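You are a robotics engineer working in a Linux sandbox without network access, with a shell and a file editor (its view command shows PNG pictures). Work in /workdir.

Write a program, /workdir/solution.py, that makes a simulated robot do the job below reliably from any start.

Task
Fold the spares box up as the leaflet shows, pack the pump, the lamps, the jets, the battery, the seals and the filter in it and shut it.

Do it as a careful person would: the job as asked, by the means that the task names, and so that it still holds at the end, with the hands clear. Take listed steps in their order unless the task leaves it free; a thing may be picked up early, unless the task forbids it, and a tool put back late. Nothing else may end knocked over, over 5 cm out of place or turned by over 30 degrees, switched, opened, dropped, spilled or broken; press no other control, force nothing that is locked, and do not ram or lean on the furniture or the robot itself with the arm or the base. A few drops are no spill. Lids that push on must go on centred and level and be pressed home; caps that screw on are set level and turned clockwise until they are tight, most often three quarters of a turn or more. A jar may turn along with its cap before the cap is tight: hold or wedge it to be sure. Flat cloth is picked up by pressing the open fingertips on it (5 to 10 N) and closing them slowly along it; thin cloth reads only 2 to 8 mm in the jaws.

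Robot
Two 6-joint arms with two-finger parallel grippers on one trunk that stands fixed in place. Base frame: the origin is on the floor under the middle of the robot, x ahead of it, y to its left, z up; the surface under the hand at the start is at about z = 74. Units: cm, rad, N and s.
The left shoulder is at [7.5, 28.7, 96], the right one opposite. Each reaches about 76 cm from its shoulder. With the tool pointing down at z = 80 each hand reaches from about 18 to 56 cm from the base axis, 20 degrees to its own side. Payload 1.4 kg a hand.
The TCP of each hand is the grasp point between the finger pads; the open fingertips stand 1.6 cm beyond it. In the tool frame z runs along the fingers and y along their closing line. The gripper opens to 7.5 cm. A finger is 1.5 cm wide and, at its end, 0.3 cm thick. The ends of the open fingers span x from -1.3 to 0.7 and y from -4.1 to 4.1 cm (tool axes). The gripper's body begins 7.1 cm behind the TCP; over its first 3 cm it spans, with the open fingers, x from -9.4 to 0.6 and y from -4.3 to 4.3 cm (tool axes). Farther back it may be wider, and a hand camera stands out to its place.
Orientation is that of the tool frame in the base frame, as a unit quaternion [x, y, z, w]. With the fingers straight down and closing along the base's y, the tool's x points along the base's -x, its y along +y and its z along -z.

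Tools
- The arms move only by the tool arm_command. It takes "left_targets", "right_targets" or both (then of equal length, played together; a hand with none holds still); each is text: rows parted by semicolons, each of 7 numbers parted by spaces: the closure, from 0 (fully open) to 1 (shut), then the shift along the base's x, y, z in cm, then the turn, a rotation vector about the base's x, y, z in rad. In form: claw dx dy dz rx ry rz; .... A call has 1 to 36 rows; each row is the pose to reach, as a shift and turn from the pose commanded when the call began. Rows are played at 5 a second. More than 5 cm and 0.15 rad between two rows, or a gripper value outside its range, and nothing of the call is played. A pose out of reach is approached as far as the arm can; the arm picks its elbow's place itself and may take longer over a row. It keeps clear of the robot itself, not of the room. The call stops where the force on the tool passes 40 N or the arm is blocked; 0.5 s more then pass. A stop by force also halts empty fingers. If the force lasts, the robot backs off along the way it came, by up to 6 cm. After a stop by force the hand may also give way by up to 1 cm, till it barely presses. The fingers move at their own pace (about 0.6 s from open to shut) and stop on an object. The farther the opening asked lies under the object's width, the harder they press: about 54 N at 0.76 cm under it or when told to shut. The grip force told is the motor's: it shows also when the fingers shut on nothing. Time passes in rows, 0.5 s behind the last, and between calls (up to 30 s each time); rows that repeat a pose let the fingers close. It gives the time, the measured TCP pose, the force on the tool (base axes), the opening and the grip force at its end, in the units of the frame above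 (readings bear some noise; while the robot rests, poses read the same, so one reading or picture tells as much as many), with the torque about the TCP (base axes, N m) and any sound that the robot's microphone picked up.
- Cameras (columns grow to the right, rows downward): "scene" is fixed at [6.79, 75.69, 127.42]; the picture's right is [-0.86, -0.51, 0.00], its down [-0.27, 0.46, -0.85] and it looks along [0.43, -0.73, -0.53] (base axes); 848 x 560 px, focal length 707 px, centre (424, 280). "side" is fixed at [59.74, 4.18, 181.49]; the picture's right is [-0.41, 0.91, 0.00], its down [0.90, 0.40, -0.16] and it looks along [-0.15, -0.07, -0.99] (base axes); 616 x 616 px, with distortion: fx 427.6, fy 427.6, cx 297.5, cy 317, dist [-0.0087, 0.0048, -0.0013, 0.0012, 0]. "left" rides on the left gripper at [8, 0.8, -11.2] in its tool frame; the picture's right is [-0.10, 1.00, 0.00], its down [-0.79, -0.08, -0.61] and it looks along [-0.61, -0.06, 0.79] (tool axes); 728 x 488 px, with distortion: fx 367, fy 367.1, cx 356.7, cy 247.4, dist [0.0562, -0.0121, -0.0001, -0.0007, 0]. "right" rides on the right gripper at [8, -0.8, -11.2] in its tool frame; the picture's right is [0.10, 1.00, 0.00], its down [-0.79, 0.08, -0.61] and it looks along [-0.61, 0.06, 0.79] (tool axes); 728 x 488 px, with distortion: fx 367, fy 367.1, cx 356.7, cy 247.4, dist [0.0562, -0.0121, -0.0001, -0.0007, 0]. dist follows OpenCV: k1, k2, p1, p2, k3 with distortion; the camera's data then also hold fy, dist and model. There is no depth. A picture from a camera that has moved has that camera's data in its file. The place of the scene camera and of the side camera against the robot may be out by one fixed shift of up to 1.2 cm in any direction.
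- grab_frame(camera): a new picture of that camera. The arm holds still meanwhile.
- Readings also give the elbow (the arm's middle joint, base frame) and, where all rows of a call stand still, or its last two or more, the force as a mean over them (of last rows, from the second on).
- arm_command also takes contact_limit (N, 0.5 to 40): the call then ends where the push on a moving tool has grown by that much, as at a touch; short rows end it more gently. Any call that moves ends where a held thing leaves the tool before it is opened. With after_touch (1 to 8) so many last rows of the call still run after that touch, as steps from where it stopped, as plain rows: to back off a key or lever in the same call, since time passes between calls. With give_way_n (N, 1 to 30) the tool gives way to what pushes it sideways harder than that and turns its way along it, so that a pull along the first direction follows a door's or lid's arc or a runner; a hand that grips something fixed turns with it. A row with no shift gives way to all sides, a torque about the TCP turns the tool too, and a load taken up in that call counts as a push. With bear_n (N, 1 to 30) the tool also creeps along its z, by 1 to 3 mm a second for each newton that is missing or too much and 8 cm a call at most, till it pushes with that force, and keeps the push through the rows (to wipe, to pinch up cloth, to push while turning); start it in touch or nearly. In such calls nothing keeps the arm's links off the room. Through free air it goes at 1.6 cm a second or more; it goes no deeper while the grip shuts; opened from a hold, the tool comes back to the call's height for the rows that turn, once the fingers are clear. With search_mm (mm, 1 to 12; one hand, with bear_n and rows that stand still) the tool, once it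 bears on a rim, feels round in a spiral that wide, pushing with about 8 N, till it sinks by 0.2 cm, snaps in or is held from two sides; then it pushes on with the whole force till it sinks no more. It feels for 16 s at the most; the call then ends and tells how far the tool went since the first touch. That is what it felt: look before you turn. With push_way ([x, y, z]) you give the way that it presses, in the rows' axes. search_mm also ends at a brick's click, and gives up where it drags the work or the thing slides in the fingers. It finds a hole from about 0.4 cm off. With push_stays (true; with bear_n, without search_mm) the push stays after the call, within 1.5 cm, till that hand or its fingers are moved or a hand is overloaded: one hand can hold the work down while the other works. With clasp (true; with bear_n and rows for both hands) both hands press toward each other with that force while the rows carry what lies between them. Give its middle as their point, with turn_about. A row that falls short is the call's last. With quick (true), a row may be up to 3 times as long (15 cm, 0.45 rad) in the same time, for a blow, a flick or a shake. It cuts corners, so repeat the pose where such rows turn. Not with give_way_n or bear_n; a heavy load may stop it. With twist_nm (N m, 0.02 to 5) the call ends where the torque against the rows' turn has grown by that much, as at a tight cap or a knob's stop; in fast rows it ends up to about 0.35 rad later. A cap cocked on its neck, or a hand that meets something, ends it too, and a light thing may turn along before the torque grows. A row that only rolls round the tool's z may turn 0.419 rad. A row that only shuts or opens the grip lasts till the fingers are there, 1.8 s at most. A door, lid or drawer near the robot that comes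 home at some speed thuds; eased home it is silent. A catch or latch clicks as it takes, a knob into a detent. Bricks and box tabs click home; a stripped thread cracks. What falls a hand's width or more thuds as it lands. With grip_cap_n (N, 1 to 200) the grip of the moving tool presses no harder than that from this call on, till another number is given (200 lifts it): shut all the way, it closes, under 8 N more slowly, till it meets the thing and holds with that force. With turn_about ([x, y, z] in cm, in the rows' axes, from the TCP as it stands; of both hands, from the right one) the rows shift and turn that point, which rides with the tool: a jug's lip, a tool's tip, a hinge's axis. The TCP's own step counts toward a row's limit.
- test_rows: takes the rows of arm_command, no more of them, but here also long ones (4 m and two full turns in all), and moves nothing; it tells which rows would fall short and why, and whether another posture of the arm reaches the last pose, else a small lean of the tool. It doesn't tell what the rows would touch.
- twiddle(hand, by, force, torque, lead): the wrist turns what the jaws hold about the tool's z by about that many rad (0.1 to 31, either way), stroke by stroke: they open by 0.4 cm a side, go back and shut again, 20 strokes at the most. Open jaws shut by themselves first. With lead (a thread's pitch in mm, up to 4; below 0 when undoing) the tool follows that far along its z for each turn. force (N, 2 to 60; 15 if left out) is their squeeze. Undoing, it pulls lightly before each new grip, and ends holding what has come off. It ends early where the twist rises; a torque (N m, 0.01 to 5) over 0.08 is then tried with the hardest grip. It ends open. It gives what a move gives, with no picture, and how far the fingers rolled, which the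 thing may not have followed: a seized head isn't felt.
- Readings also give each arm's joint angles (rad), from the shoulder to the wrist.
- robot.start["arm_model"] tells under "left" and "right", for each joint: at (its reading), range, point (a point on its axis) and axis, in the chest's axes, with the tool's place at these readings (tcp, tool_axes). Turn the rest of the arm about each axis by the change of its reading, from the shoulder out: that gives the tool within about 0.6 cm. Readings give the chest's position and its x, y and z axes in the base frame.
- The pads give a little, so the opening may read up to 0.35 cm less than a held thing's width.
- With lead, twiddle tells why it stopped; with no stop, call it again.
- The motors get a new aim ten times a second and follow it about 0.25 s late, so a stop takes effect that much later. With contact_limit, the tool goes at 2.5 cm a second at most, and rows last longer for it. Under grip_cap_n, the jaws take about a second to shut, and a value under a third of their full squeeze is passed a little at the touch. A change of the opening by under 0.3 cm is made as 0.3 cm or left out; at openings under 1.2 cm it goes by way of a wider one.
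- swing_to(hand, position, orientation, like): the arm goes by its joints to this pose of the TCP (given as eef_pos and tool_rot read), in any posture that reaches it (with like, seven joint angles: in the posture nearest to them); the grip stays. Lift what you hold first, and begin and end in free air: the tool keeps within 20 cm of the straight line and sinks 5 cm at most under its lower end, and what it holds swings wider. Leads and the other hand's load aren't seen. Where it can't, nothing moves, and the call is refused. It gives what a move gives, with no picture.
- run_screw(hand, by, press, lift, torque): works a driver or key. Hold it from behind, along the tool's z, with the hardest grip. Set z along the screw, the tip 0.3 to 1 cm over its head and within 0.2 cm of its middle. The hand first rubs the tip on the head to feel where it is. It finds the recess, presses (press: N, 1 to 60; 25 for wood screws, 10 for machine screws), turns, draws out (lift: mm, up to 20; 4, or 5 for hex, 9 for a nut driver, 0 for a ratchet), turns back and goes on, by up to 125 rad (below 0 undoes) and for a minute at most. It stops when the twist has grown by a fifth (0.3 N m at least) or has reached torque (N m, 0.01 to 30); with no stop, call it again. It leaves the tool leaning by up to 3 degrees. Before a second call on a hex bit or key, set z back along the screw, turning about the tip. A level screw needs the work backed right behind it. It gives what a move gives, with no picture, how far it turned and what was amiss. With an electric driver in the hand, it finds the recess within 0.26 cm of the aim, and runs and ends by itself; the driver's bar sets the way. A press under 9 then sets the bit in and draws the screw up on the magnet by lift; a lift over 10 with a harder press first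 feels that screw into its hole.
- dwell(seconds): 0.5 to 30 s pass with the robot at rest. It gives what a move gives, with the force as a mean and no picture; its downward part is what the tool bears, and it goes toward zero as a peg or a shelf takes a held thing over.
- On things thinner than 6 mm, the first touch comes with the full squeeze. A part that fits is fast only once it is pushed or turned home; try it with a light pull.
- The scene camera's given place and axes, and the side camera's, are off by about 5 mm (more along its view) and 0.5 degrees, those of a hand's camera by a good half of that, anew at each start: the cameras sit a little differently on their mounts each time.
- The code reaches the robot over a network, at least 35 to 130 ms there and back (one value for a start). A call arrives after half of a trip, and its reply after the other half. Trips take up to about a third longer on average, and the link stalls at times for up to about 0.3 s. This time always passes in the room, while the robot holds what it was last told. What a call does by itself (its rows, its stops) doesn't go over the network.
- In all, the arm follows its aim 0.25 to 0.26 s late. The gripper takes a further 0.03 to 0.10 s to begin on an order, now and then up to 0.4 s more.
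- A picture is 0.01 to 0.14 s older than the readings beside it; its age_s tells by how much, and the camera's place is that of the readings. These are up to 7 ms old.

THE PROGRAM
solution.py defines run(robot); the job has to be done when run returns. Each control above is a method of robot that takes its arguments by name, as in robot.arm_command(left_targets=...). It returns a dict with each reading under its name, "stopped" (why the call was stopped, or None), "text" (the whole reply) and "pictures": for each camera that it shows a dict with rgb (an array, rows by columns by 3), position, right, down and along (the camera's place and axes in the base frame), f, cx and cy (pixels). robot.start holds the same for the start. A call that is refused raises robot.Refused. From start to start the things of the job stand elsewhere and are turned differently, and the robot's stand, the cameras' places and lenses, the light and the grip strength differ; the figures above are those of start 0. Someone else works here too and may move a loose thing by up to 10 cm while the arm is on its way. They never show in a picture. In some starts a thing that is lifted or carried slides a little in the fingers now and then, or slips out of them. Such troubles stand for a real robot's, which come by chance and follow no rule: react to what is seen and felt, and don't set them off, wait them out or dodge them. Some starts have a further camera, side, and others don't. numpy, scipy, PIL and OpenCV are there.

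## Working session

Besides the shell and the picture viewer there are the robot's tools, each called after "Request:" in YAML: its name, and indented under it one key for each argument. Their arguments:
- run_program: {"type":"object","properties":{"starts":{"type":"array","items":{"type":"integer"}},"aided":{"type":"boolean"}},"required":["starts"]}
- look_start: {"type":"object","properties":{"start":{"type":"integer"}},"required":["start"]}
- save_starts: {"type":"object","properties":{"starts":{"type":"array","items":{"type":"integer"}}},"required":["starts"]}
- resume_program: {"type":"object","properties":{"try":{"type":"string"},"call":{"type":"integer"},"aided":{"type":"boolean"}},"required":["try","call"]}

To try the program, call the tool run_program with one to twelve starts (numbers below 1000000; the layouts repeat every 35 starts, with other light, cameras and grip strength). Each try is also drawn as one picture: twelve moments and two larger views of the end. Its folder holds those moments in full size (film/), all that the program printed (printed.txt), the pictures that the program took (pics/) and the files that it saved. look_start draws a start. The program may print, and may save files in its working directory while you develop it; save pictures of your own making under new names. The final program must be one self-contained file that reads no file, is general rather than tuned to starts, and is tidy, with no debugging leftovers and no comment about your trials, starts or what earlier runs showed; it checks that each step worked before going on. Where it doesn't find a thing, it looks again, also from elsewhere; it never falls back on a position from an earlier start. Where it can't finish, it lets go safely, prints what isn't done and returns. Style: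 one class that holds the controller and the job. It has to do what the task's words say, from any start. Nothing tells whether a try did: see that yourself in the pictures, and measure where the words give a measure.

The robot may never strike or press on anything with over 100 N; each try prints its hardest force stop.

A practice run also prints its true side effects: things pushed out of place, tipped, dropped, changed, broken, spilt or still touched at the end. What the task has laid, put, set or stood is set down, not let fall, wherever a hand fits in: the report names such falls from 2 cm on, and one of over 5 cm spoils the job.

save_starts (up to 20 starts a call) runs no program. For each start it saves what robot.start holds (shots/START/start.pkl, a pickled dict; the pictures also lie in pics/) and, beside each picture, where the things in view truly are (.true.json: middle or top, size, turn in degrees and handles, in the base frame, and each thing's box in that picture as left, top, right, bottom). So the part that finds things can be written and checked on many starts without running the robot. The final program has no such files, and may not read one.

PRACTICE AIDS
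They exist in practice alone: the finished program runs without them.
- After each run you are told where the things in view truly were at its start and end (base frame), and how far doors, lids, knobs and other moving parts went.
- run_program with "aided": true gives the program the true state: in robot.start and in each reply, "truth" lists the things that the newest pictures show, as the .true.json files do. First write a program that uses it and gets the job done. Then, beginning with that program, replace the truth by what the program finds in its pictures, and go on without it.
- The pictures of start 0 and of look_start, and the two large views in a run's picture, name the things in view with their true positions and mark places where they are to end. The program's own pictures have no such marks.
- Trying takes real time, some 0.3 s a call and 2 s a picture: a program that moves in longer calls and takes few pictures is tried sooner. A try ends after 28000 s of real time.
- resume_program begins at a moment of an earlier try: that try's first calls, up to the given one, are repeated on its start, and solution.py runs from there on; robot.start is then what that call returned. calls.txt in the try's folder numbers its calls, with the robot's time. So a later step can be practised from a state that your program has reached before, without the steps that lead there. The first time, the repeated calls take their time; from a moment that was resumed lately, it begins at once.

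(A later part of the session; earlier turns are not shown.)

```bash
cd /workdir && cat src/a_head.py src/b_arm.py
```

```text
"""Fold the spares box as its leaflet shows, pack the six cartons in it and shut it.

Lengths are in cm, angles in degrees unless they are joint angles, poses are 4 x 4 matrices.
The box frame has its origin on the table under the middle of the box's floor, X across the
blank and Y toward the lid.
"""
import cv2
import numpy as np
from scipy.ndimage import gaussian_filter, map_coordinates
from scipy.optimize import least_squares
from scipy.spatial.transform import Rotation

HANDS = ("left", "right")
JOINTS = [0, 1, 3, 4, 5, 6]
STIFFNESS = np.array([8000, 8000, 8000, 1000, 1000, 1000.0])  # N cm / rad
TABLE = 74.0
CARD = 0.3
OPENING = 7.5
DOWN = np.diag([-1.0, 1.0, -1.0])
TIP = np.array([0.0, 0.0, 1.5])
SET = 0.63  # the share of a fold, beyond its first 8 degrees, that a crease keeps
SETTING = 3.5  # seconds for which a fold is held


def _symmetric(half):
    return half + [(-x, y) for x, y in reversed(half)]


def _blank():
    """name: (parent, a point of the crease, the crease's axis, the flat outline)"""
    panels = {
        "floor": (None, (0, 0), (1, 0), _symmetric([(10.15, -8.15), (10.15, 8.15)])),
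        "front": ("floor", (0, -8.15), (-1, 0), _symmetric([(10.3, -13.47), (10.3, -8.15)])),
        "top": ("front", (0, -13.47), (-1, 0), _symmetric([(9.9, -14.15), (9.9, -13.47)])),
        "inner": ("top", (0, -14.15), (-1, 0), _symmetric([(9.66, -19.15), (9.88, -14.15)])),
        "back": ("floor", (0, 8.15), (1, 0), _symmetric([(10.15, 8.15), (10.15, 13.46)])),
        "lid": ("back", (0, 13.46), (1, 0), _symmetric([(9.75, 13.46), (9.75, 28.76)])),
        "flap": ("lid", (0, 28.76), (1, 0), _symmetric([(9.24, 28.76), (8.1, 33.2)])),
    }
    ear = [(10.47, 7.83), (15.27, 7.83), (15.27, 11.85), (14.27, 13.72), (10.47, 13.72)]
    wing = [(9.75, 14.1), (10.6, 14.2), (11.5, 14.75), (12.45, 16.0), (13.45, 17.55),
            (14.2, 19.0), (14.2, 26.5), (9.75, 28.2)]
    side = [(10.15, -7.83), (15.45, -7.83), (15.45, 7.83), (10.15, 7.83)]
    for s in (1, -1):
        panels["side", s] = ("floor", (s * 10.15, 0), (0, -s), [(s * x, y) for x, y in side])
        panels["wing", s] = ("lid", (s * 9.75, 0), (0, -s), [(s * x, y) for x, y in wing])
        for name, e in (("front ear", -1), ("back ear", 1)):
            panels[name, s] = (("side", s), (0, e * 7.83), (e, 0), [(s * x, e * y) for x, y in ear])
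    return panels


PANELS = _blank()
CREASES = [name for name in PANELS if name != "floor"]


class Unfinished(Exception):
    """A step could not be done."""


def unit(v):
    return np.asarray(v, float) / np.linalg.norm(v)


def spin(vector):
    """The rotation matrix of a rotation vector in rad."""
    angle = np.linalg.norm(vector)
    if angle < 1e-12:
        return np.eye(3)
    x, y, z = np.asarray(vector) / angle
    k = np.array([[0, -z, y], [z, 0, -x], [-y, x, 0]])
    return np.eye(3) + np.sin(angle) * k + (1 - np.cos(angle)) * k @ k


def rot(axis, degrees):
    return spin(np.eye(3)["xyz".index(axis)] * np.radians(degrees))


def turn_of(matrix):
    return Rotation.from_matrix(matrix[:3, :3]).as_rotvec()


def pose(position=(0, 0, 0), rotation=np.eye(3), point=(0, 0, 0)):
    """The pose with this rotation that puts its own point at position."""
    result = np.eye(4)
    result[:3, :3] = rotation
    result[:3, 3] = np.asarray(position, float) - rotation @ np.asarray(point, float)
    return result


def about(centre, step):
    """A shift step[:3] and a turn step[3:] about centre."""
    return pose(centre + np.asarray(step[:3]), spin(step[3:]), centre)


def apply(frame, points):
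    return np.asarray(points, float) @ frame[:3, :3].T + frame[:3, 3]


def inverse(frame):
    return pose((0, 0, 0), frame[:3, :3].T, frame[:3, 3])


def gap(a, b):
    """The shift and turn that lead from pose b to pose a."""
    return np.r_[a[:3, 3] - b[:3, 3], turn_of(a[:3, :3] @ b[:3, :3].T)]


def blend(a, b, share):
    step = gap(b, a) * share
    return pose(a[:3, 3] + step[:3], spin(step[3:]) @ a[:3, :3])


def wrap(degrees, period=360.0):
    return (degrees + period / 2) % period - period / 2


def heading(frame):
    return np.degrees(np.arctan2(frame[1, 0], frame[0, 0]))


def cuboid(xs, ys, zs):
    return np.array([(x, y, z) for x in xs for y in ys for z in zs], float)


def gripper_parts(width):
    """Convex lumps of the gripper in the tool frame."""
    parts = [cuboid((-9.5, 0.7), (-4.4, 4.4), (-7.9, -5.6)), cuboid((-7.3, -1.5), (-2.9, 2.9), (-20, -7.9))]
    for s in (1, -1):
        def slab(x, thick, z):
            return cuboid((x, 0.65), (s * width / 2, s * (width / 2 + thick)), (z,))
        parts.append(np.vstack([slab(-0.8, 0.3, 1.6), slab(-3.4, 0.85, -1.0)]))
        parts.append(np.vstack([slab(-3.4, 0.85, -1.0), slab(-6.3, 1.8, -3.5)]))
        parts.append(np.vstack([slab(-6.3, 1.8, -3.5), slab(-9.6, 2.5, -4.8), slab(-9.6, 2.5, -6.0)]))
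    return parts + [cuboid((-2, 9.5), (-1.6, 1.6), (-12.7, -9.7))]


def filled(part):
    """Points on and in a convex lump."""
    return np.unique(np.vstack([part[:, None] + share * (part - part[:, None]) for share in (0.25, 0.5)]).reshape(-1, 3), axis=0)


BODY = np.vstack([filled(part) for part in gripper_parts(OPENING)])
HOUSING = np.vstack([gripper_parts(OPENING)[k] for k in (0, 1, -1)])


def panel_frames(box, folds):
    """Where each panel's flat outline is carried by the creases."""
    frames = {}
    for name, (parent, point, axis, _) in PANELS.items():
        if parent is None:
            frames[name] = box
        else:
            turn = np.radians(folds[name]) * np.array([*axis, 0.0])
            frames[name] = frames[parent] @ about(np.array([*point, CARD / 2]), np.r_[0, 0, 0, turn])
    return frames


def within(outline, points, margin=0.0):
    """Which points lie in a convex outline that is grown by margin."""
    corners = np.asarray(outline, float)
    along = np.roll(corners, -1, 0) - corners
    normals = np.c_[along[:, 1], -along[:, 0]] / np.linalg.norm(along, axis=1)[:, None]
    normals *= np.sign(((corners - corners.mean(0)) * normals).sum(1))[:, None]
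    return (points[..., :2] @ normals.T - (corners * normals).sum(1) < margin).all(-1)


def project(view, points):
    x, y, z = np.moveaxis(apply(inverse(view["pose"]), points), -1, 0)
    z = np.maximum(z, 0.05)
    x, y = x / z, y / z
    k1, k2, p1, p2, k3 = view["dist"]
    r2 = np.minimum(x * x + y * y, 3.0)
    gain = 1 + r2 * (k1 + r2 * (k2 + r2 * k3))
    x, y = (x * gain + 2 * p1 * x * y + p2 * (r2 + 2 * x * x),
            y * gain + 2 * p2 * x * y + p1 * (r2 + 2 * y * y))
    return np.stack([view["fx"] * x + view["cx"], view["fy"] * y + view["cy"]], -1)


def sample(image, pixels, outside=0.0):
    return map_coordinates(image, [pixels[..., 1], pixels[..., 0]], order=1, cval=outside)


def peak(scores, offsets):
    """The place and height of each row's maximum, between the samples."""
    rows = np.arange(len(scores))
    best = np.clip(scores.argmax(1), 1, scores.shape[1] - 2)
    a, b, c = scores[rows, best - 1], scores[rows, best], scores[rows, best + 1]
    share = np.clip(0.5 * (a - c) / np.minimum(a - 2 * b + c, -1e-6), -1, 1)
    return offsets[best] + share * (offsets[1] - offsets[0]), b


def _edge_samples():
    """Points along the panels' borders: panel, place, outward normal, the crease that lies there."""
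    rows = []
    for index, (name, (_, _, _, outline)) in enumerate(PANELS.items()):
        corners = np.array(outline, float)
        for a, b in zip(corners, np.roll(corners, -1, 0)):
            length = np.linalg.norm(b - a)
            if length < 1.0:
                continue
            normal = unit([b[1] - a[1], a[0] - b[0]])
            normal *= np.sign(normal @ (a - corners.mean(0)))
            crease = -1
            for k, other in enumerate(CREASES):
                parent, point, axis, _ = PANELS[other]
                off = [abs((c[0] - point[0]) * axis[1] - (c[1] - point[1]) * axis[0]) for c in (a, b)]
                if name in (other, parent) and max(off) < 0.05:
                    crease = k
            for share in np.linspace(0.35 / length, 1 - 0.35 / length, max(2, int(length / 0.6))):
                place = a + share * (b - a)
                tab = name == "inner" and normal[1] < -0.9
                if tab and min(abs(abs(place[0]) - 3.95), abs(abs(place[0]) - 7.25)) < 0.4:
                    continue
                place[1] -= 0.28 * (tab and 4 < abs(place[0]) < 7.2)
                rows.append([index, *place, *normal, crease])
    for x in np.r_[np.arange(4.2, 7.1, 0.4), -np.arange(4.2, 7.1, 0.4)]:
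        rows += [[0, x, -7.68, 0, 1, -2], [0, x, -7.22, 0, -1, -2]]
    return np.array(rows)


EDGES = _edge_samples()


class SparesBoxJob:
    """The controller of both arms, their cameras, and the job."""

    def __init__(self, robot):
        self.robot = robot
        self.reading = start = robot.start
        chest = pose(start["chest position"], Rotation.from_matrix(np.array(start["chest axes"]).T).as_matrix())
        self.chain, self.mount, self.command = {}, {}, {}
        for hand in HANDS:
            model = start["arm_model"][hand]
            axes = np.array(model["axis"])[JOINTS] @ chest[:3, :3].T
            self.chain[hand] = {
                "at": np.array(model["at"])[JOINTS],
                "range": np.array(model["range"])[JOINTS],
                "points": apply(chest, np.array(model["point"])[JOINTS]),
                "axes": axes / np.linalg.norm(axes, axis=1)[:, None],
                "tool": chest @ pose(model["tcp"], Rotation.from_matrix(np.array(model["tool_axes"]).T).as_matrix()),
            }
            self.command[hand] = self.chain[hand]["tool"]
            self.mount[hand] = inverse(self.command[hand]) @ self.camera_pose(start["pictures"][hand])
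        self.closure = {hand: 1 - start[hand + "_width"] / OPENING for hand in HANDS}
        self.push = {hand: np.zeros(6) for hand in HANDS}
        self.fixed = [name for name in ("scene", "side") if name in start["pictures"]]
        self.arm_error = {hand: np.zeros(9) for hand in HANDS}
        self.lens_error = {name: np.eye(4) for name in (*HANDS, *self.fixed)}
        self.drift = {hand: np.eye(4) for hand in HANDS}
        self.box = np.eye(4)
        self.folds = dict.fromkeys(CREASES, 0.0)
        self.mirror = 1
        self.fore, self.aft = "right", "left"

    # ---------------------------------------------------------------- kinematics

    def forward(self, hand, joints):
        """The tool's pose, and a point and the axis of each joint."""
        chain, frame, points, axes = self.chain[hand], np.eye(4), [], []
        for point, axis, angle in zip(chain["points"], chain["axes"], joints - chain["at"]):
            points.append(apply(frame, point))
            axes.append(frame[:3, :3] @ axis)
            frame = frame @ pose(point, spin(axis * angle), point)
        return frame @ chain["tool"], np.array(points), np.array(axes)

    def solve(self, hand, target, joints):
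        """Joint angles for a pose, and by how much they miss it."""
        weights = np.array([1, 1, 1, 20, 20, 20.0])
        for _ in range(60):
            tool, points, axes = self.forward(hand, joints)
            miss = gap(target, tool) * weights
            if np.linalg.norm(miss) < 2e-3:
                break
            slope = np.vstack([np.cross(axes, tool[:3, 3] - points).T, axes.T]) * weights[:, None]
            step = np.linalg.solve(slope.T @ slope + 0.5 * np.eye(6), slope.T @ miss)
            before = joints
            joints = np.clip(joints + step / max(1.0, abs(step).max() / 0.3), *self.chain[hand]["range"].T)
            if abs(joints - before).max() < 1e-5:
                break
        return joints, np.linalg.norm(miss)

    def joint_error(self, hand, joints, error=None):
        """How far the links stand from the motors' readings: a fixed offset and a sag under their weight."""
        error = self.arm_error[hand] if error is None else error
        tool, points, axes = self.forward(hand, joints)
        masses = np.array([points[2], points[3], apply(tool, (-4, 0, -12))])
        result = error[:6].copy()
        for k in (1, 2, 3):
            result[k] += error[5 + k] * np.cross(masses[k - 1:] - points[k], (0, 0, -0.01)).sum(0) @ axes[k]
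        return result

    def joints(self, hand):
        return np.array(self.reading[hand + "_joint angles"])[JOINTS]

    def real(self, hand, joints=None):
        """Where the tool truly is at these readings."""
        joints = self.joints(hand) if joints is None else joints
        return self.drift[hand] @ self.forward(hand, joints + self.joint_error(hand, joints))[0]

    def aim(self, hand):
        """Where the tool would truly be if it kept to its command."""
        joints = commanded = self.solve(hand, self.command[hand], self.joints(hand))[0]
        for _ in range(4):
            joints = commanded - self.lean(hand, joints, self.push[hand])
        return self.real(hand, joints)

    def lean(self, hand, joints, force):
        """How far the joints give way under a force that the fingertips exert."""
        tool, points, axes = self.forward(hand, joints)
        return ((np.cross(apply(tool, TIP) - points, force[:3]) + force[3:]) * axes).sum(1) / STIFFNESS

    def motor_angles(self, hand, target, seed):
        """Readings at which the tool is truly at target, or None where that is not well within reach."""
        links, miss = self.solve(hand, inverse(self.drift[hand]) @ target, seed)
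        joints = links - self.joint_error(hand, links - self.arm_error[hand][:6])
        low, high = self.chain[hand]["range"].T
        if miss > 0.05 or joints[2] < 0.42 or (joints < low + 0.02).any() or (joints > high - 0.02).any():
            return None
        return joints

    def posture(self, hand, target):
        return self.motor_angles(hand, target, np.array([0.3 if hand == "right" else -0.3, 0.7, 1.4, 0.8, 1.57, 0.0]))

    def reaches(self, hand, target):
        body = apply(target, BODY)
        if ((body[:, 0] < 17.6) & (body[:, 2] > 83.5) & (body[:, 2] < 93.5)).any():
            return False
        return apply(target, HOUSING)[:, 2].min() > TABLE + 0.6 and self.posture(hand, target) is not None

    def bearing(self, hand, point):
        """The direction in which an arm reaches out to a point."""
        x, y = (np.asarray(point) - self.chain[hand]["points"][0])[:2]
        return np.degrees(np.arctan2(y, x))

    def above(self, hand, target, rise):
        """The pose so much higher, leaning outward or drawn in as far as the arm's reach asks."""
        tip = apply(target, TIP) + (0, 0, rise)
        outward = rot("z", self.bearing(hand, tip))[:, 0]
        for lean in (0, 4, 8, 12, 17, 23, 30, 40, -8, -16):
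            for back in (0, 0.2 * rise):
                result = pose(tip - back * outward, spin(np.radians(lean) * np.cross(outward, (0, 0, 1))) @ target[:3, :3], TIP)
                if self.reaches(hand, result):
                    return result
        raise Unfinished(f"the {hand} hand can't get above {np.round(target[:3, 3])}")

    # ---------------------------------------------------------------- motion

    def rows(self, hand, path, step):
        """Commands and closures along a path of true poses.

        A number in the path sets the closure. A pose may be paired with a force that the fingertips
        are to exert there: the soft joints are then aimed that much beyond it."""
        here, closure, push = self.aim(hand), self.closure[hand], self.push[hand]
        joints = self.solve(hand, self.command[hand], self.joints(hand))[0]
        joints = joints - self.lean(hand, joints, push)
        rows = []
        for entry in path:
            if np.isscalar(entry):
                closure = entry
                continue
            target, force = (entry[0], np.r_[entry[1], 0, 0, 0][:6]) if isinstance(entry, tuple) else (entry, np.zeros(6))
            change = np.linalg.norm((force - push) / (1, 1, 1, 24, 24, 24))
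            way = self.way(hand, here, joints, target, step, change)
            for k, joints in enumerate(way, 1):
                exerted = push + k / len(way) * (force - push)
                rows.append((self.forward(hand, joints + self.lean(hand, joints, exerted))[0], closure, exerted))
            here, push = target, force
        if not rows or np.isscalar(path[-1]):
            rows += [(rows[-1][0] if rows else self.command[hand], closure, push)] * 2
        return rows

    def way(self, hand, here, joints, target, step, change):
        """Joint angles row by row: along the straight line where the arm can follow it, else by the joints."""
        def shares(shift, turn):
            count = int(np.ceil(max(1, (shift + 0.25 * change) / step, turn / min(0.125, 0.06 * step) + change / 4)))
            return np.arange(1, count + 1) / count

        straight = [joints]
        for share in shares(*np.linalg.norm(gap(target, here).reshape(2, 3), axis=1)):
            if straight[-1] is not None:
                straight.append(self.motor_angles(hand, blend(here, target, share), straight[-1]))
        if straight[-1] is not None:
            return straight[1:]
        goal = self.posture(hand, target)
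        if goal is None:
            raise Unfinished(f"the {hand} hand can't reach {np.round(target[:3, 3])}")
        poses = [self.forward(hand, joints + share * (goal - joints))[0] for share in np.linspace(0, 1, 11)]
        pace = 10 * np.max([np.linalg.norm(gap(a, b).reshape(2, 3), axis=1) for a, b in zip(poses, poses[1:])], 0)
        return [joints + share * (goal - joints) for share in shares(*pace)]

    def play(self, rows, **options):
        """Play rows of one hand or both; tells whether they were stopped."""
        length = max(map(len, rows.values()))
        rows = {hand: part + part[-1:] * (length - len(part)) for hand, part in rows.items()}
        for first in range(0, length, 36):
            texts = {}
            for hand, part in rows.items():
                texts[hand + "_targets"] = ";".join(
                    " ".join(f"{value:.4f}" for value in (np.clip(closure, 0, 1), *gap(target, self.command[hand])))
                    for target, closure, _ in part[first:first + 36])
            self.reading = self.robot.arm_command(**texts, **options)
            for hand, part in rows.items():
                line = [self.command[hand]] + [row[0] for row in part[first:first + 36]]
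                self.command[hand], self.closure[hand], self.push[hand] = part[first:first + 36][-1]
                if hand + " hand out of reach" in self.reading["text"]:
                    self.command[hand], self.push[hand] = self.forward(hand, self.joints(hand))[0], np.zeros(6)
                elif self.reading["stopped"]:
                    tool, self.push[hand] = self.forward(hand, self.joints(hand))[0], np.zeros(6)
                    places = [blend(a, b, share) for a, b in zip(line, line[1:]) for share in np.linspace(0, 1, 11)]
                    places += [tool] * ("the measured one" in self.reading["stopped"])
                    self.command[hand] = min(places, key=lambda place: np.linalg.norm(gap(place, tool) * (1, 1, 1, 5, 5, 5)))
            if self.reading["stopped"]:
                return True
        return False

    def move(self, hand, *path, step=3.5, **options):
        return self.play({hand: self.rows(hand, path, step)}, **options)

    def move_both(self, paths, step=3.5, **options):
        return self.play({hand: self.rows(hand, path, step) for hand, path in paths.items()}, **options)

    def travel(self, hand, target, closure, *then, height=12.0):
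        """Go to target over the top of everything on the table."""
        here = self.aim(hand)
        rises = [TABLE + height - apply(place, TIP)[2] for place in (here, target)]
        near = np.linalg.norm(gap(here, target) * (1, 1, 0, 6, 6, 6)) < 7
        path = [] if near else [self.above(hand, place, rise) for place, rise in zip((here, target), rises) if rise > 1]
        if rises[0] > 1 and not near:
            return self.move(hand, path[0], closure, *path[1:], target, *then)
        return self.move(hand, closure, *path, target, *then)

    def shifted(self, target, shift):
        return pose(shift) @ target

    def settle(self, hand, target, tolerance=0.15, axes=(1, 1, 1)):
        """Make up for the joints' friction until the fingertips are at target."""
        for _ in range(3):
            miss = (apply(target, TIP) - apply(self.real(hand), TIP)) * axes
            if np.linalg.norm(miss) < tolerance or np.linalg.norm(miss) > 1.5:
                break
            self.move(hand, self.shifted(self.aim(hand), miss))
```

```bash
cd /workdir && cat src/c_see.py
```

```text
    # ---------------------------------------------------------------- pictures

    @staticmethod
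    def camera_pose(picture):
        axes = np.array([picture["right"], picture["down"], picture["along"]], float).T
        return pose(picture["position"], Rotation.from_matrix(axes).as_matrix())

    def view(self, camera, picture=None):
        """A new picture, with the camera's true pose and a mask of what the robot doesn't hide."""
        if picture is None:
            picture = self.robot.grab_frame(camera=camera)["pictures"][camera]
        rgb = np.asarray(picture["rgb"], np.float32)
        smooth = gaussian_filter(rgb, (0.7, 0.7, 0))
        view = {"camera": camera, "rgb": rgb, "fx": picture["f"], "fy": picture.get("fy", picture["f"]),
                "cx": picture["cx"], "cy": picture["cy"], "dist": picture.get("dist", np.zeros(5)),
                "warm": smooth[..., 0] - smooth[..., 2], "light": smooth.mean(2),
                "tint": np.log((smooth[..., 0] + 6) / (smooth[..., 2] + 6)), "told": self.camera_pose(picture)}
        if camera in HANDS:
            view["joints"] = self.solve(camera, view["told"] @ inverse(self.mount[camera]), self.joints(camera))[0]
        self.place(view)
        view["clear"] = self.unhidden(view)
        return view

    def place(self, view):
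        camera = view["camera"]
        if camera in HANDS:
            view["pose"] = self.real(camera, view["joints"]) @ self.mount[camera] @ self.lens_error[camera]
        else:
            view["pose"] = view["told"] @ self.lens_error[camera]

    def unhidden(self, view):
        lumps = [cuboid((-6, 16.6), (-41, 41), (84, 92))]
        for hand in HANDS:
            own = hand == view["camera"]
            joints = view["joints"] if own else self.joints(hand)
            parts = gripper_parts(self.reading[hand + "_width"])
            lumps += [apply(self.real(hand, joints), part) for part in (parts[:-1] if own else parts)]
            _, points, axes = self.forward(hand, joints)
            links = [*points[:5], points[4] + 6 * axes[4] * (1 if hand == "right" else -1)]
            ball = cuboid((-3, 3), (-3, 3), (-3, 3))
            lumps += [np.vstack([a + ball, b + ball]) for a, b in zip(links, links[1:]) if not own]
        hidden = np.zeros(view["light"].shape, np.uint8)
        for lump in lumps:
            points = (lump[:, None, None] + np.linspace(0, 1, 5)[:, None] * (lump[None] - lump[:, None])[:, :, None])
            points = points.reshape(-1, 3)
            points = points[apply(inverse(view["pose"]), points)[:, 2] > 1.0]
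            if len(points) > 2:
                pixels = np.clip(project(view, points), -3000, 3000).astype(np.int32)
                cv2.fillConvexPoly(hidden, cv2.convexHull(pixels), 1)
        hidden = cv2.dilate(hidden, np.ones((11, 11) if view["camera"] in HANDS else (5, 5)))
        return (hidden == 0).astype(np.float32)

    def fit_fingers(self, view):
        """Set a hand camera's place right by the outline of its open fingers."""
        hand = view["camera"]
        half = self.reading[hand + "_width"] / 2
        points, normals = [], []
        for s in (1, -1):
            for z in np.linspace(-4.9, 1.0, 24):
                thick = np.interp(z, (-5.3, -1.2, 0.0, 1.2), (2.45, 0.82, 0.56, 0.33))
                points.append((0.6, s * (half + thick), z))
                normals.append((0, s, 0.4 if z < -1.2 else 0.2))
            points += [(0.3, s * (half + 0.12), 1.58)] * 4
            normals += [(0.7, 0, 0.7)] * 4
        points, normals = np.array(points), np.array(normals)
        level = np.log(view["light"] + 10)

        def seen(step, places):
            return project({**view, "pose": self.mount[hand] @ about(np.zeros(3), step)}, places)

        step, spread = np.zeros(6), np.array([0.2, 0.2, 0.2, 0.004, 0.004, 0.004])
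        for reach in (24, 14, 7, 4):
            pixels = seen(step, points)
            outward = seen(step, points + 0.05 * normals) - pixels
            outward /= np.linalg.norm(outward, axis=1)[:, None]
            offsets = np.arange(-reach - 2, reach + 2.1, 0.5)
            line = pixels[:, None] + offsets[:, None] * outward[:, None]
            values = sample(view["light"], line)
            found, _ = peak(values[:, 4:] - values[:, :-4], offsets[2:-2])
            targets = pixels + found[:, None] * outward
            good = sample(level, targets + 3 * outward) - sample(level, targets - 3 * outward) > 0.4
            step = least_squares(lambda x: np.r_[((seen(x, points) - targets) * outward).sum(1)[good] / (reach / 4),
                                                 x / spread], step, loss="soft_l1", x_scale=spread).x
        self.lens_error[hand] = about(np.zeros(3), step)
        return good.sum()

    # ---------------------------------------------------------------- the box in pictures

    def covered(self, frames, eye, points, margin):
        """For each point: whether card lies before it, and whether its ray meets card at all."""
        before, met = np.zeros(len(points), bool), np.zeros(len(points), bool)
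        for name, frame in frames.items():
            back = inverse(frame)
            start, ends = apply(back, eye), apply(back, points)
            rise = ends[:, 2] - start[2]
            share = (CARD / 2 - start[2]) / np.where(abs(rise) < 1e-9, 1e-9, rise)
            hit = within(PANELS[name][3], start + share[:, None] * (ends - start), margin) & (share > 0)
            met |= hit
            before |= hit & ((1 - share) * np.linalg.norm(ends - start, axis=1) > 0.25)
        return before, met

    def outline(self, view, box, folds):
        """The edges of the box that this view should show."""
        frames = panel_frames(box, folds)
        stack = np.array(list(frames.values()))[EDGES[:, 0].astype(int)]
        eye = view["pose"][:3, 3]
        middle = np.einsum("nij,nj->ni", stack[:, :3], np.c_[EDGES[:, 1:3], np.tile((CARD / 2, 1), (len(EDGES), 1))])
        outward = np.einsum("nij,nj->ni", stack[:, :3, :2], EDGES[:, 3:5])
        rays = (eye - middle) / np.linalg.norm(eye - middle, axis=1)[:, None]
        facing = (rays * stack[:, :3, 2]).sum(1)
        crease = EDGES[:, 5].astype(int)
        bend = np.where(crease >= 0, np.array([folds[name] for name in CREASES])[crease], 0.0)
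        points = middle + (np.sign(facing) * CARD / 2)[:, None] * stack[:, :3, 2]
        points -= (np.sign(facing) * CARD / 2 * np.tan(np.radians(np.clip(bend, 0, 100) / 2)))[:, None] * outward
        pixels = project(view, points)
        along = project(view, points + 0.05 * np.cross(outward, stack[:, :3, 2])) - pixels
        normals = np.c_[along[:, 1], -along[:, 0]] / (np.linalg.norm(along, axis=1)[:, None] + 1e-9)
        normals *= np.sign((normals * (project(view, points + 0.05 * outward) - pixels)).sum(1))[:, None]
        keep = (abs(facing) > 0.13) & ((crease < 0) | (bend > 35)) & (sample(view["clear"], pixels) > 0.99)
        keep &= apply(inverse(view["pose"]), points)[:, 2] > 3
        keep[keep] = ~self.covered(frames, eye, points[keep], 0.1)[0]
        sideways = outward - (outward * rays).sum(1)[:, None] * rays
        beside = points + 0.55 * sideways / np.linalg.norm(sideways, axis=1)[:, None]
        free = ~self.covered(frames, eye, beside[keep], 0.0)[1] | (crease[keep] == -2)
        return {"panel": EDGES[keep, 0].astype(int), "local": np.einsum("nji,nj->ni", stack[keep, :3, :3], points[keep] - stack[keep, :3, 3]),
                "pixels": pixels[keep], "normals": normals[keep], "free": free, "cut": crease[keep] < 0,
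                "slot": crease[keep] == -2}

    def edge_strength(self, view, edges, reach):
        """How much each place along the edges' normals looks like the end of a card face."""
        offsets = np.arange(-reach - 3, reach + 3.1, 0.5)
        line = edges["pixels"][:, None] + offsets[:, None] * edges["normals"][:, None]
        warm, light, tint, clear = (sample(view[key], line) for key in ("warm", "light", "tint", "clear"))
        inner, outer = slice(4, -8), slice(8, -4)
        drop = (warm[:, inner] - warm[:, outer]) / (np.maximum(warm[:, :-12], 0) + 15)
        change = (light[:, inner] - light[:, outer]) / (light[:, :-12] + 15)
        shade = np.where(edges["cut"][:, None], np.maximum(change, -0.7 * change), abs(change))
        strength = np.where(edges["free"][:, None], drop, 2 * shade)
        strength *= (tint[:, :-12] > 0.22) & (clear[:, :-12] > 0.99) & (clear[:, 12:] > 0.99)
        return strength, offsets[6:-6]

    def fit_box(self, views, box, folds, box_spread, fold_spread, view_spread, reaches=(24, 14, 8, 5, 3)):
        """Fit the box's pose, its creases and the views' poses to the edges in the pictures.

        The spreads tell how far each may be off. Returns the box, the folds, the information
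        matrix of all unknowns and the share of the expected edges that were found."""
        size = 6 + len(CREASES)
        spread = np.r_[box_spread, np.radians([fold_spread.get(name, 1.0) for name in CREASES]),
                       np.concatenate([view_spread(view) for view in views])]
        carries = np.zeros((len(PANELS), len(CREASES)), bool)
        for index, name in enumerate(PANELS):
            while name != "floor":
                carries[index, CREASES.index(name)] = True
                name = PANELS[name][0]
        total, folds = np.zeros(len(spread)), dict(folds)
        for reach in reaches:
            found = []
            for view in views:
                edges = self.outline(view, box, folds)
                near = reach if view["camera"] in HANDS else max(2, round(reach / 3))
                strength, offsets = self.edge_strength(view, edges, near)
                offset, height = peak(np.minimum(strength, 0.6 + 0.1 * strength) * (1 - 0.3 * (offsets / near) ** 2), offsets)
                edges["targets"] = edges["pixels"] + offset[:, None] * edges["normals"]
                edges["trust"] = np.where(edges["free"], 1.0 * (height > 0.2), 0.35 * (height > 0.13))
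                edges["trust"] *= ~edges["slot"] | (reach <= 5)
                edges["scale"] = max(0.6, near / 5)
                found.append(edges)
            for _ in range(3):
                frames = panel_frames(box, folds)
                stack = np.array(list(frames.values()))
                pivots = np.array([apply(frames[name], (*PANELS[name][1], CARD / 2)) for name in CREASES])
                axes = np.array([frames[name][:3, :2] @ PANELS[name][2] for name in CREASES])
                normal, pull, hits, expected = np.diag(spread ** -2.0), total / spread ** 2, 0, 1
                for k, (view, edges) in enumerate(zip(views, found)):
                    frame = stack[edges["panel"]]
                    points = np.einsum("nij,nj->ni", frame[:, :3, :3], edges["local"]) + frame[:, :3, 3]
                    pixels = project(view, points)
                    miss = ((pixels - edges["targets"]) * edges["normals"]).sum(1)
                    grade = np.stack([((project(view, points + 0.01 * axis) - pixels) * edges["normals"]).sum(1) / 0.01
                                      for axis in np.eye(3)], 1)
                    slope = np.zeros((len(points), len(spread)))
                    slope[:, :6] = np.c_[grade, np.cross(points - box[:3, 3], grade)]
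                    slope[:, 6:size] = (np.cross(axes, points[:, None] - pivots) * grade[:, None]).sum(2) * carries[edges["panel"]]
                    slope[:, size + 6 * k:size + 6 * k + 6] = -np.c_[grade, np.cross(points - self.pivot(view), grade)]
                    weight = edges["trust"] / (1 + (miss / edges["scale"]) ** 2) / (2.5 * edges["scale"]) ** 2
                    normal += slope.T @ (slope * weight[:, None])
                    pull += slope.T @ (weight * miss)
                    hits += (edges["free"] & (edges["trust"] > 0) & (abs(miss) < 1.5)).sum()
                    expected += edges["free"].sum()
                step = -np.linalg.solve(normal, pull)
                total += step
                box = about(box[:3, 3], step[:6]) @ box
                folds = {name: folds[name] + np.degrees(step[6 + k]) for k, name in enumerate(CREASES)}
                for k, view in enumerate(views):
                    view["pose"] = about(self.pivot(view), step[size + 6 * k:size + 6 * k + 6]) @ view["pose"]
        return {"box": box, "folds": folds, "information": normal, "share": hits / expected, "hits": hits}

    def pivot(self, view):
        """The point about which a view's pose is least sure to turn: a hand's TCP, or the camera."""
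        if view["camera"] in HANDS:
            return (view["pose"] @ inverse(self.mount[view["camera"]]))[:3, 3]
        return view["pose"][:3, 3]

    # ---------------------------------------------------------------- finding the blank, calibration

    def top_view(self, view, key, grid):
        pixels = project(view, grid)
        seen = (sample(view["clear"], pixels) > 0.99) & (apply(inverse(view["pose"]), grid)[..., 2] > 1)
        return sample(view[key], pixels), seen

    def find_blank(self, views):
        """The flat blank's rough pose: its shape is slid and turned over the card-coloured places."""
        cell = 0.75
        xs, ys = np.arange(-15, 105, cell), np.arange(-75, 75, cell)
        grid = np.stack([*np.meshgrid(xs, ys, indexing="ij"), np.full((len(xs), len(ys)), TABLE + CARD)], -1)
        votes = np.zeros(grid.shape[:2], np.float32)
        for view in views:
            tint, seen = self.top_view(view, "tint", grid)
            votes += seen * np.clip((tint - 0.27) / 0.12, -1, 1) * (tint < 0.95)
        span = np.arange(-49, 50) * cell
        local = np.stack([*np.meshgrid(span, span, indexing="ij"), np.zeros((99, 99))], -1)
        best = (-np.inf, None)
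        for yaw in range(0, 360, 3):
            points = local @ rot("z", yaw)
            shape = np.any([within(panel[3], points, 0.2) for panel in PANELS.values()], 0).astype(np.float32)
            scores = cv2.matchTemplate(votes, shape, cv2.TM_CCORR)
            i, j = np.unravel_index(scores.argmax(), scores.shape)
            if scores[i, j] / shape.sum() > best[0]:
                best = (scores[i, j] / shape.sum(), pose((xs[i + 49], ys[j + 49], TABLE), rot("z", yaw)))
        return best[1] if best[0] > 0.35 else None

    def locate_view(self, view, box, spread):
        """A view's pose against the flat blank, with its information matrix."""
        view = dict(view)
        fit = self.fit_box([view], box, self.folds, np.full(6, 1e-5), dict.fromkeys(CREASES, 0.01),
                           lambda _: spread, reaches=(60, 45, 30, 20, 12, 7, 4, 3, 3))
        if fit["share"] < 0.55 or fit["hits"] < 50:
            return None
        return {**view, "in box": inverse(box) @ view["pose"], "information": fit["information"][-6:, -6:]}

    def calibrate(self, sightings):
        """Find the arms' and the fixed cameras' errors, and the blank's pose, from views of the blank."""
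        spread = np.r_[5, 5, 0.2, np.tile(np.r_[np.full(6, 0.03), 0.02, 0.02, 0.03], 2),
                       np.tile([0.9, 0.9, 0.9, 0.008, 0.008, 0.008], len(self.fixed))]
        first = self.box
        for hand in HANDS:
            self.drift[hand] = np.eye(4)
        roots = []
        for view in sightings:
            play = np.r_[np.full(3, 0.12), np.full(3, 0.004)] if view["camera"] in HANDS else np.full(6, 1e-4)
            roots.append(np.linalg.cholesky(np.linalg.inv(np.linalg.inv(view["information"]) + np.diag(play ** 2))).T)

        def residuals(x):
            self.box = about(first[:3, 3], np.r_[x[:2], 0, 0, 0, x[2]]) @ first
            for k, hand in enumerate(HANDS):
                self.arm_error[hand] = x[3 + 9 * k:12 + 9 * k]
            for k, camera in enumerate(self.fixed):
                self.lens_error[camera] = about(np.zeros(3), x[21 + 6 * k:27 + 6 * k])
            result = [x / spread]
            for view, root in zip(sightings, roots):
                self.place(view)
                measured = {**view, "pose": self.box @ view["in box"]}
                result.append(root @ np.r_[self.pivot(measured) - self.pivot(view), gap(measured["pose"], view["pose"])[3:]])
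            return np.concatenate(result)

        best = least_squares(residuals, np.zeros(len(spread)), x_scale=spread, loss="soft_l1", f_scale=2.0, max_nfev=12)
        return residuals(best.x)[len(spread):].reshape(-1, 6)
```

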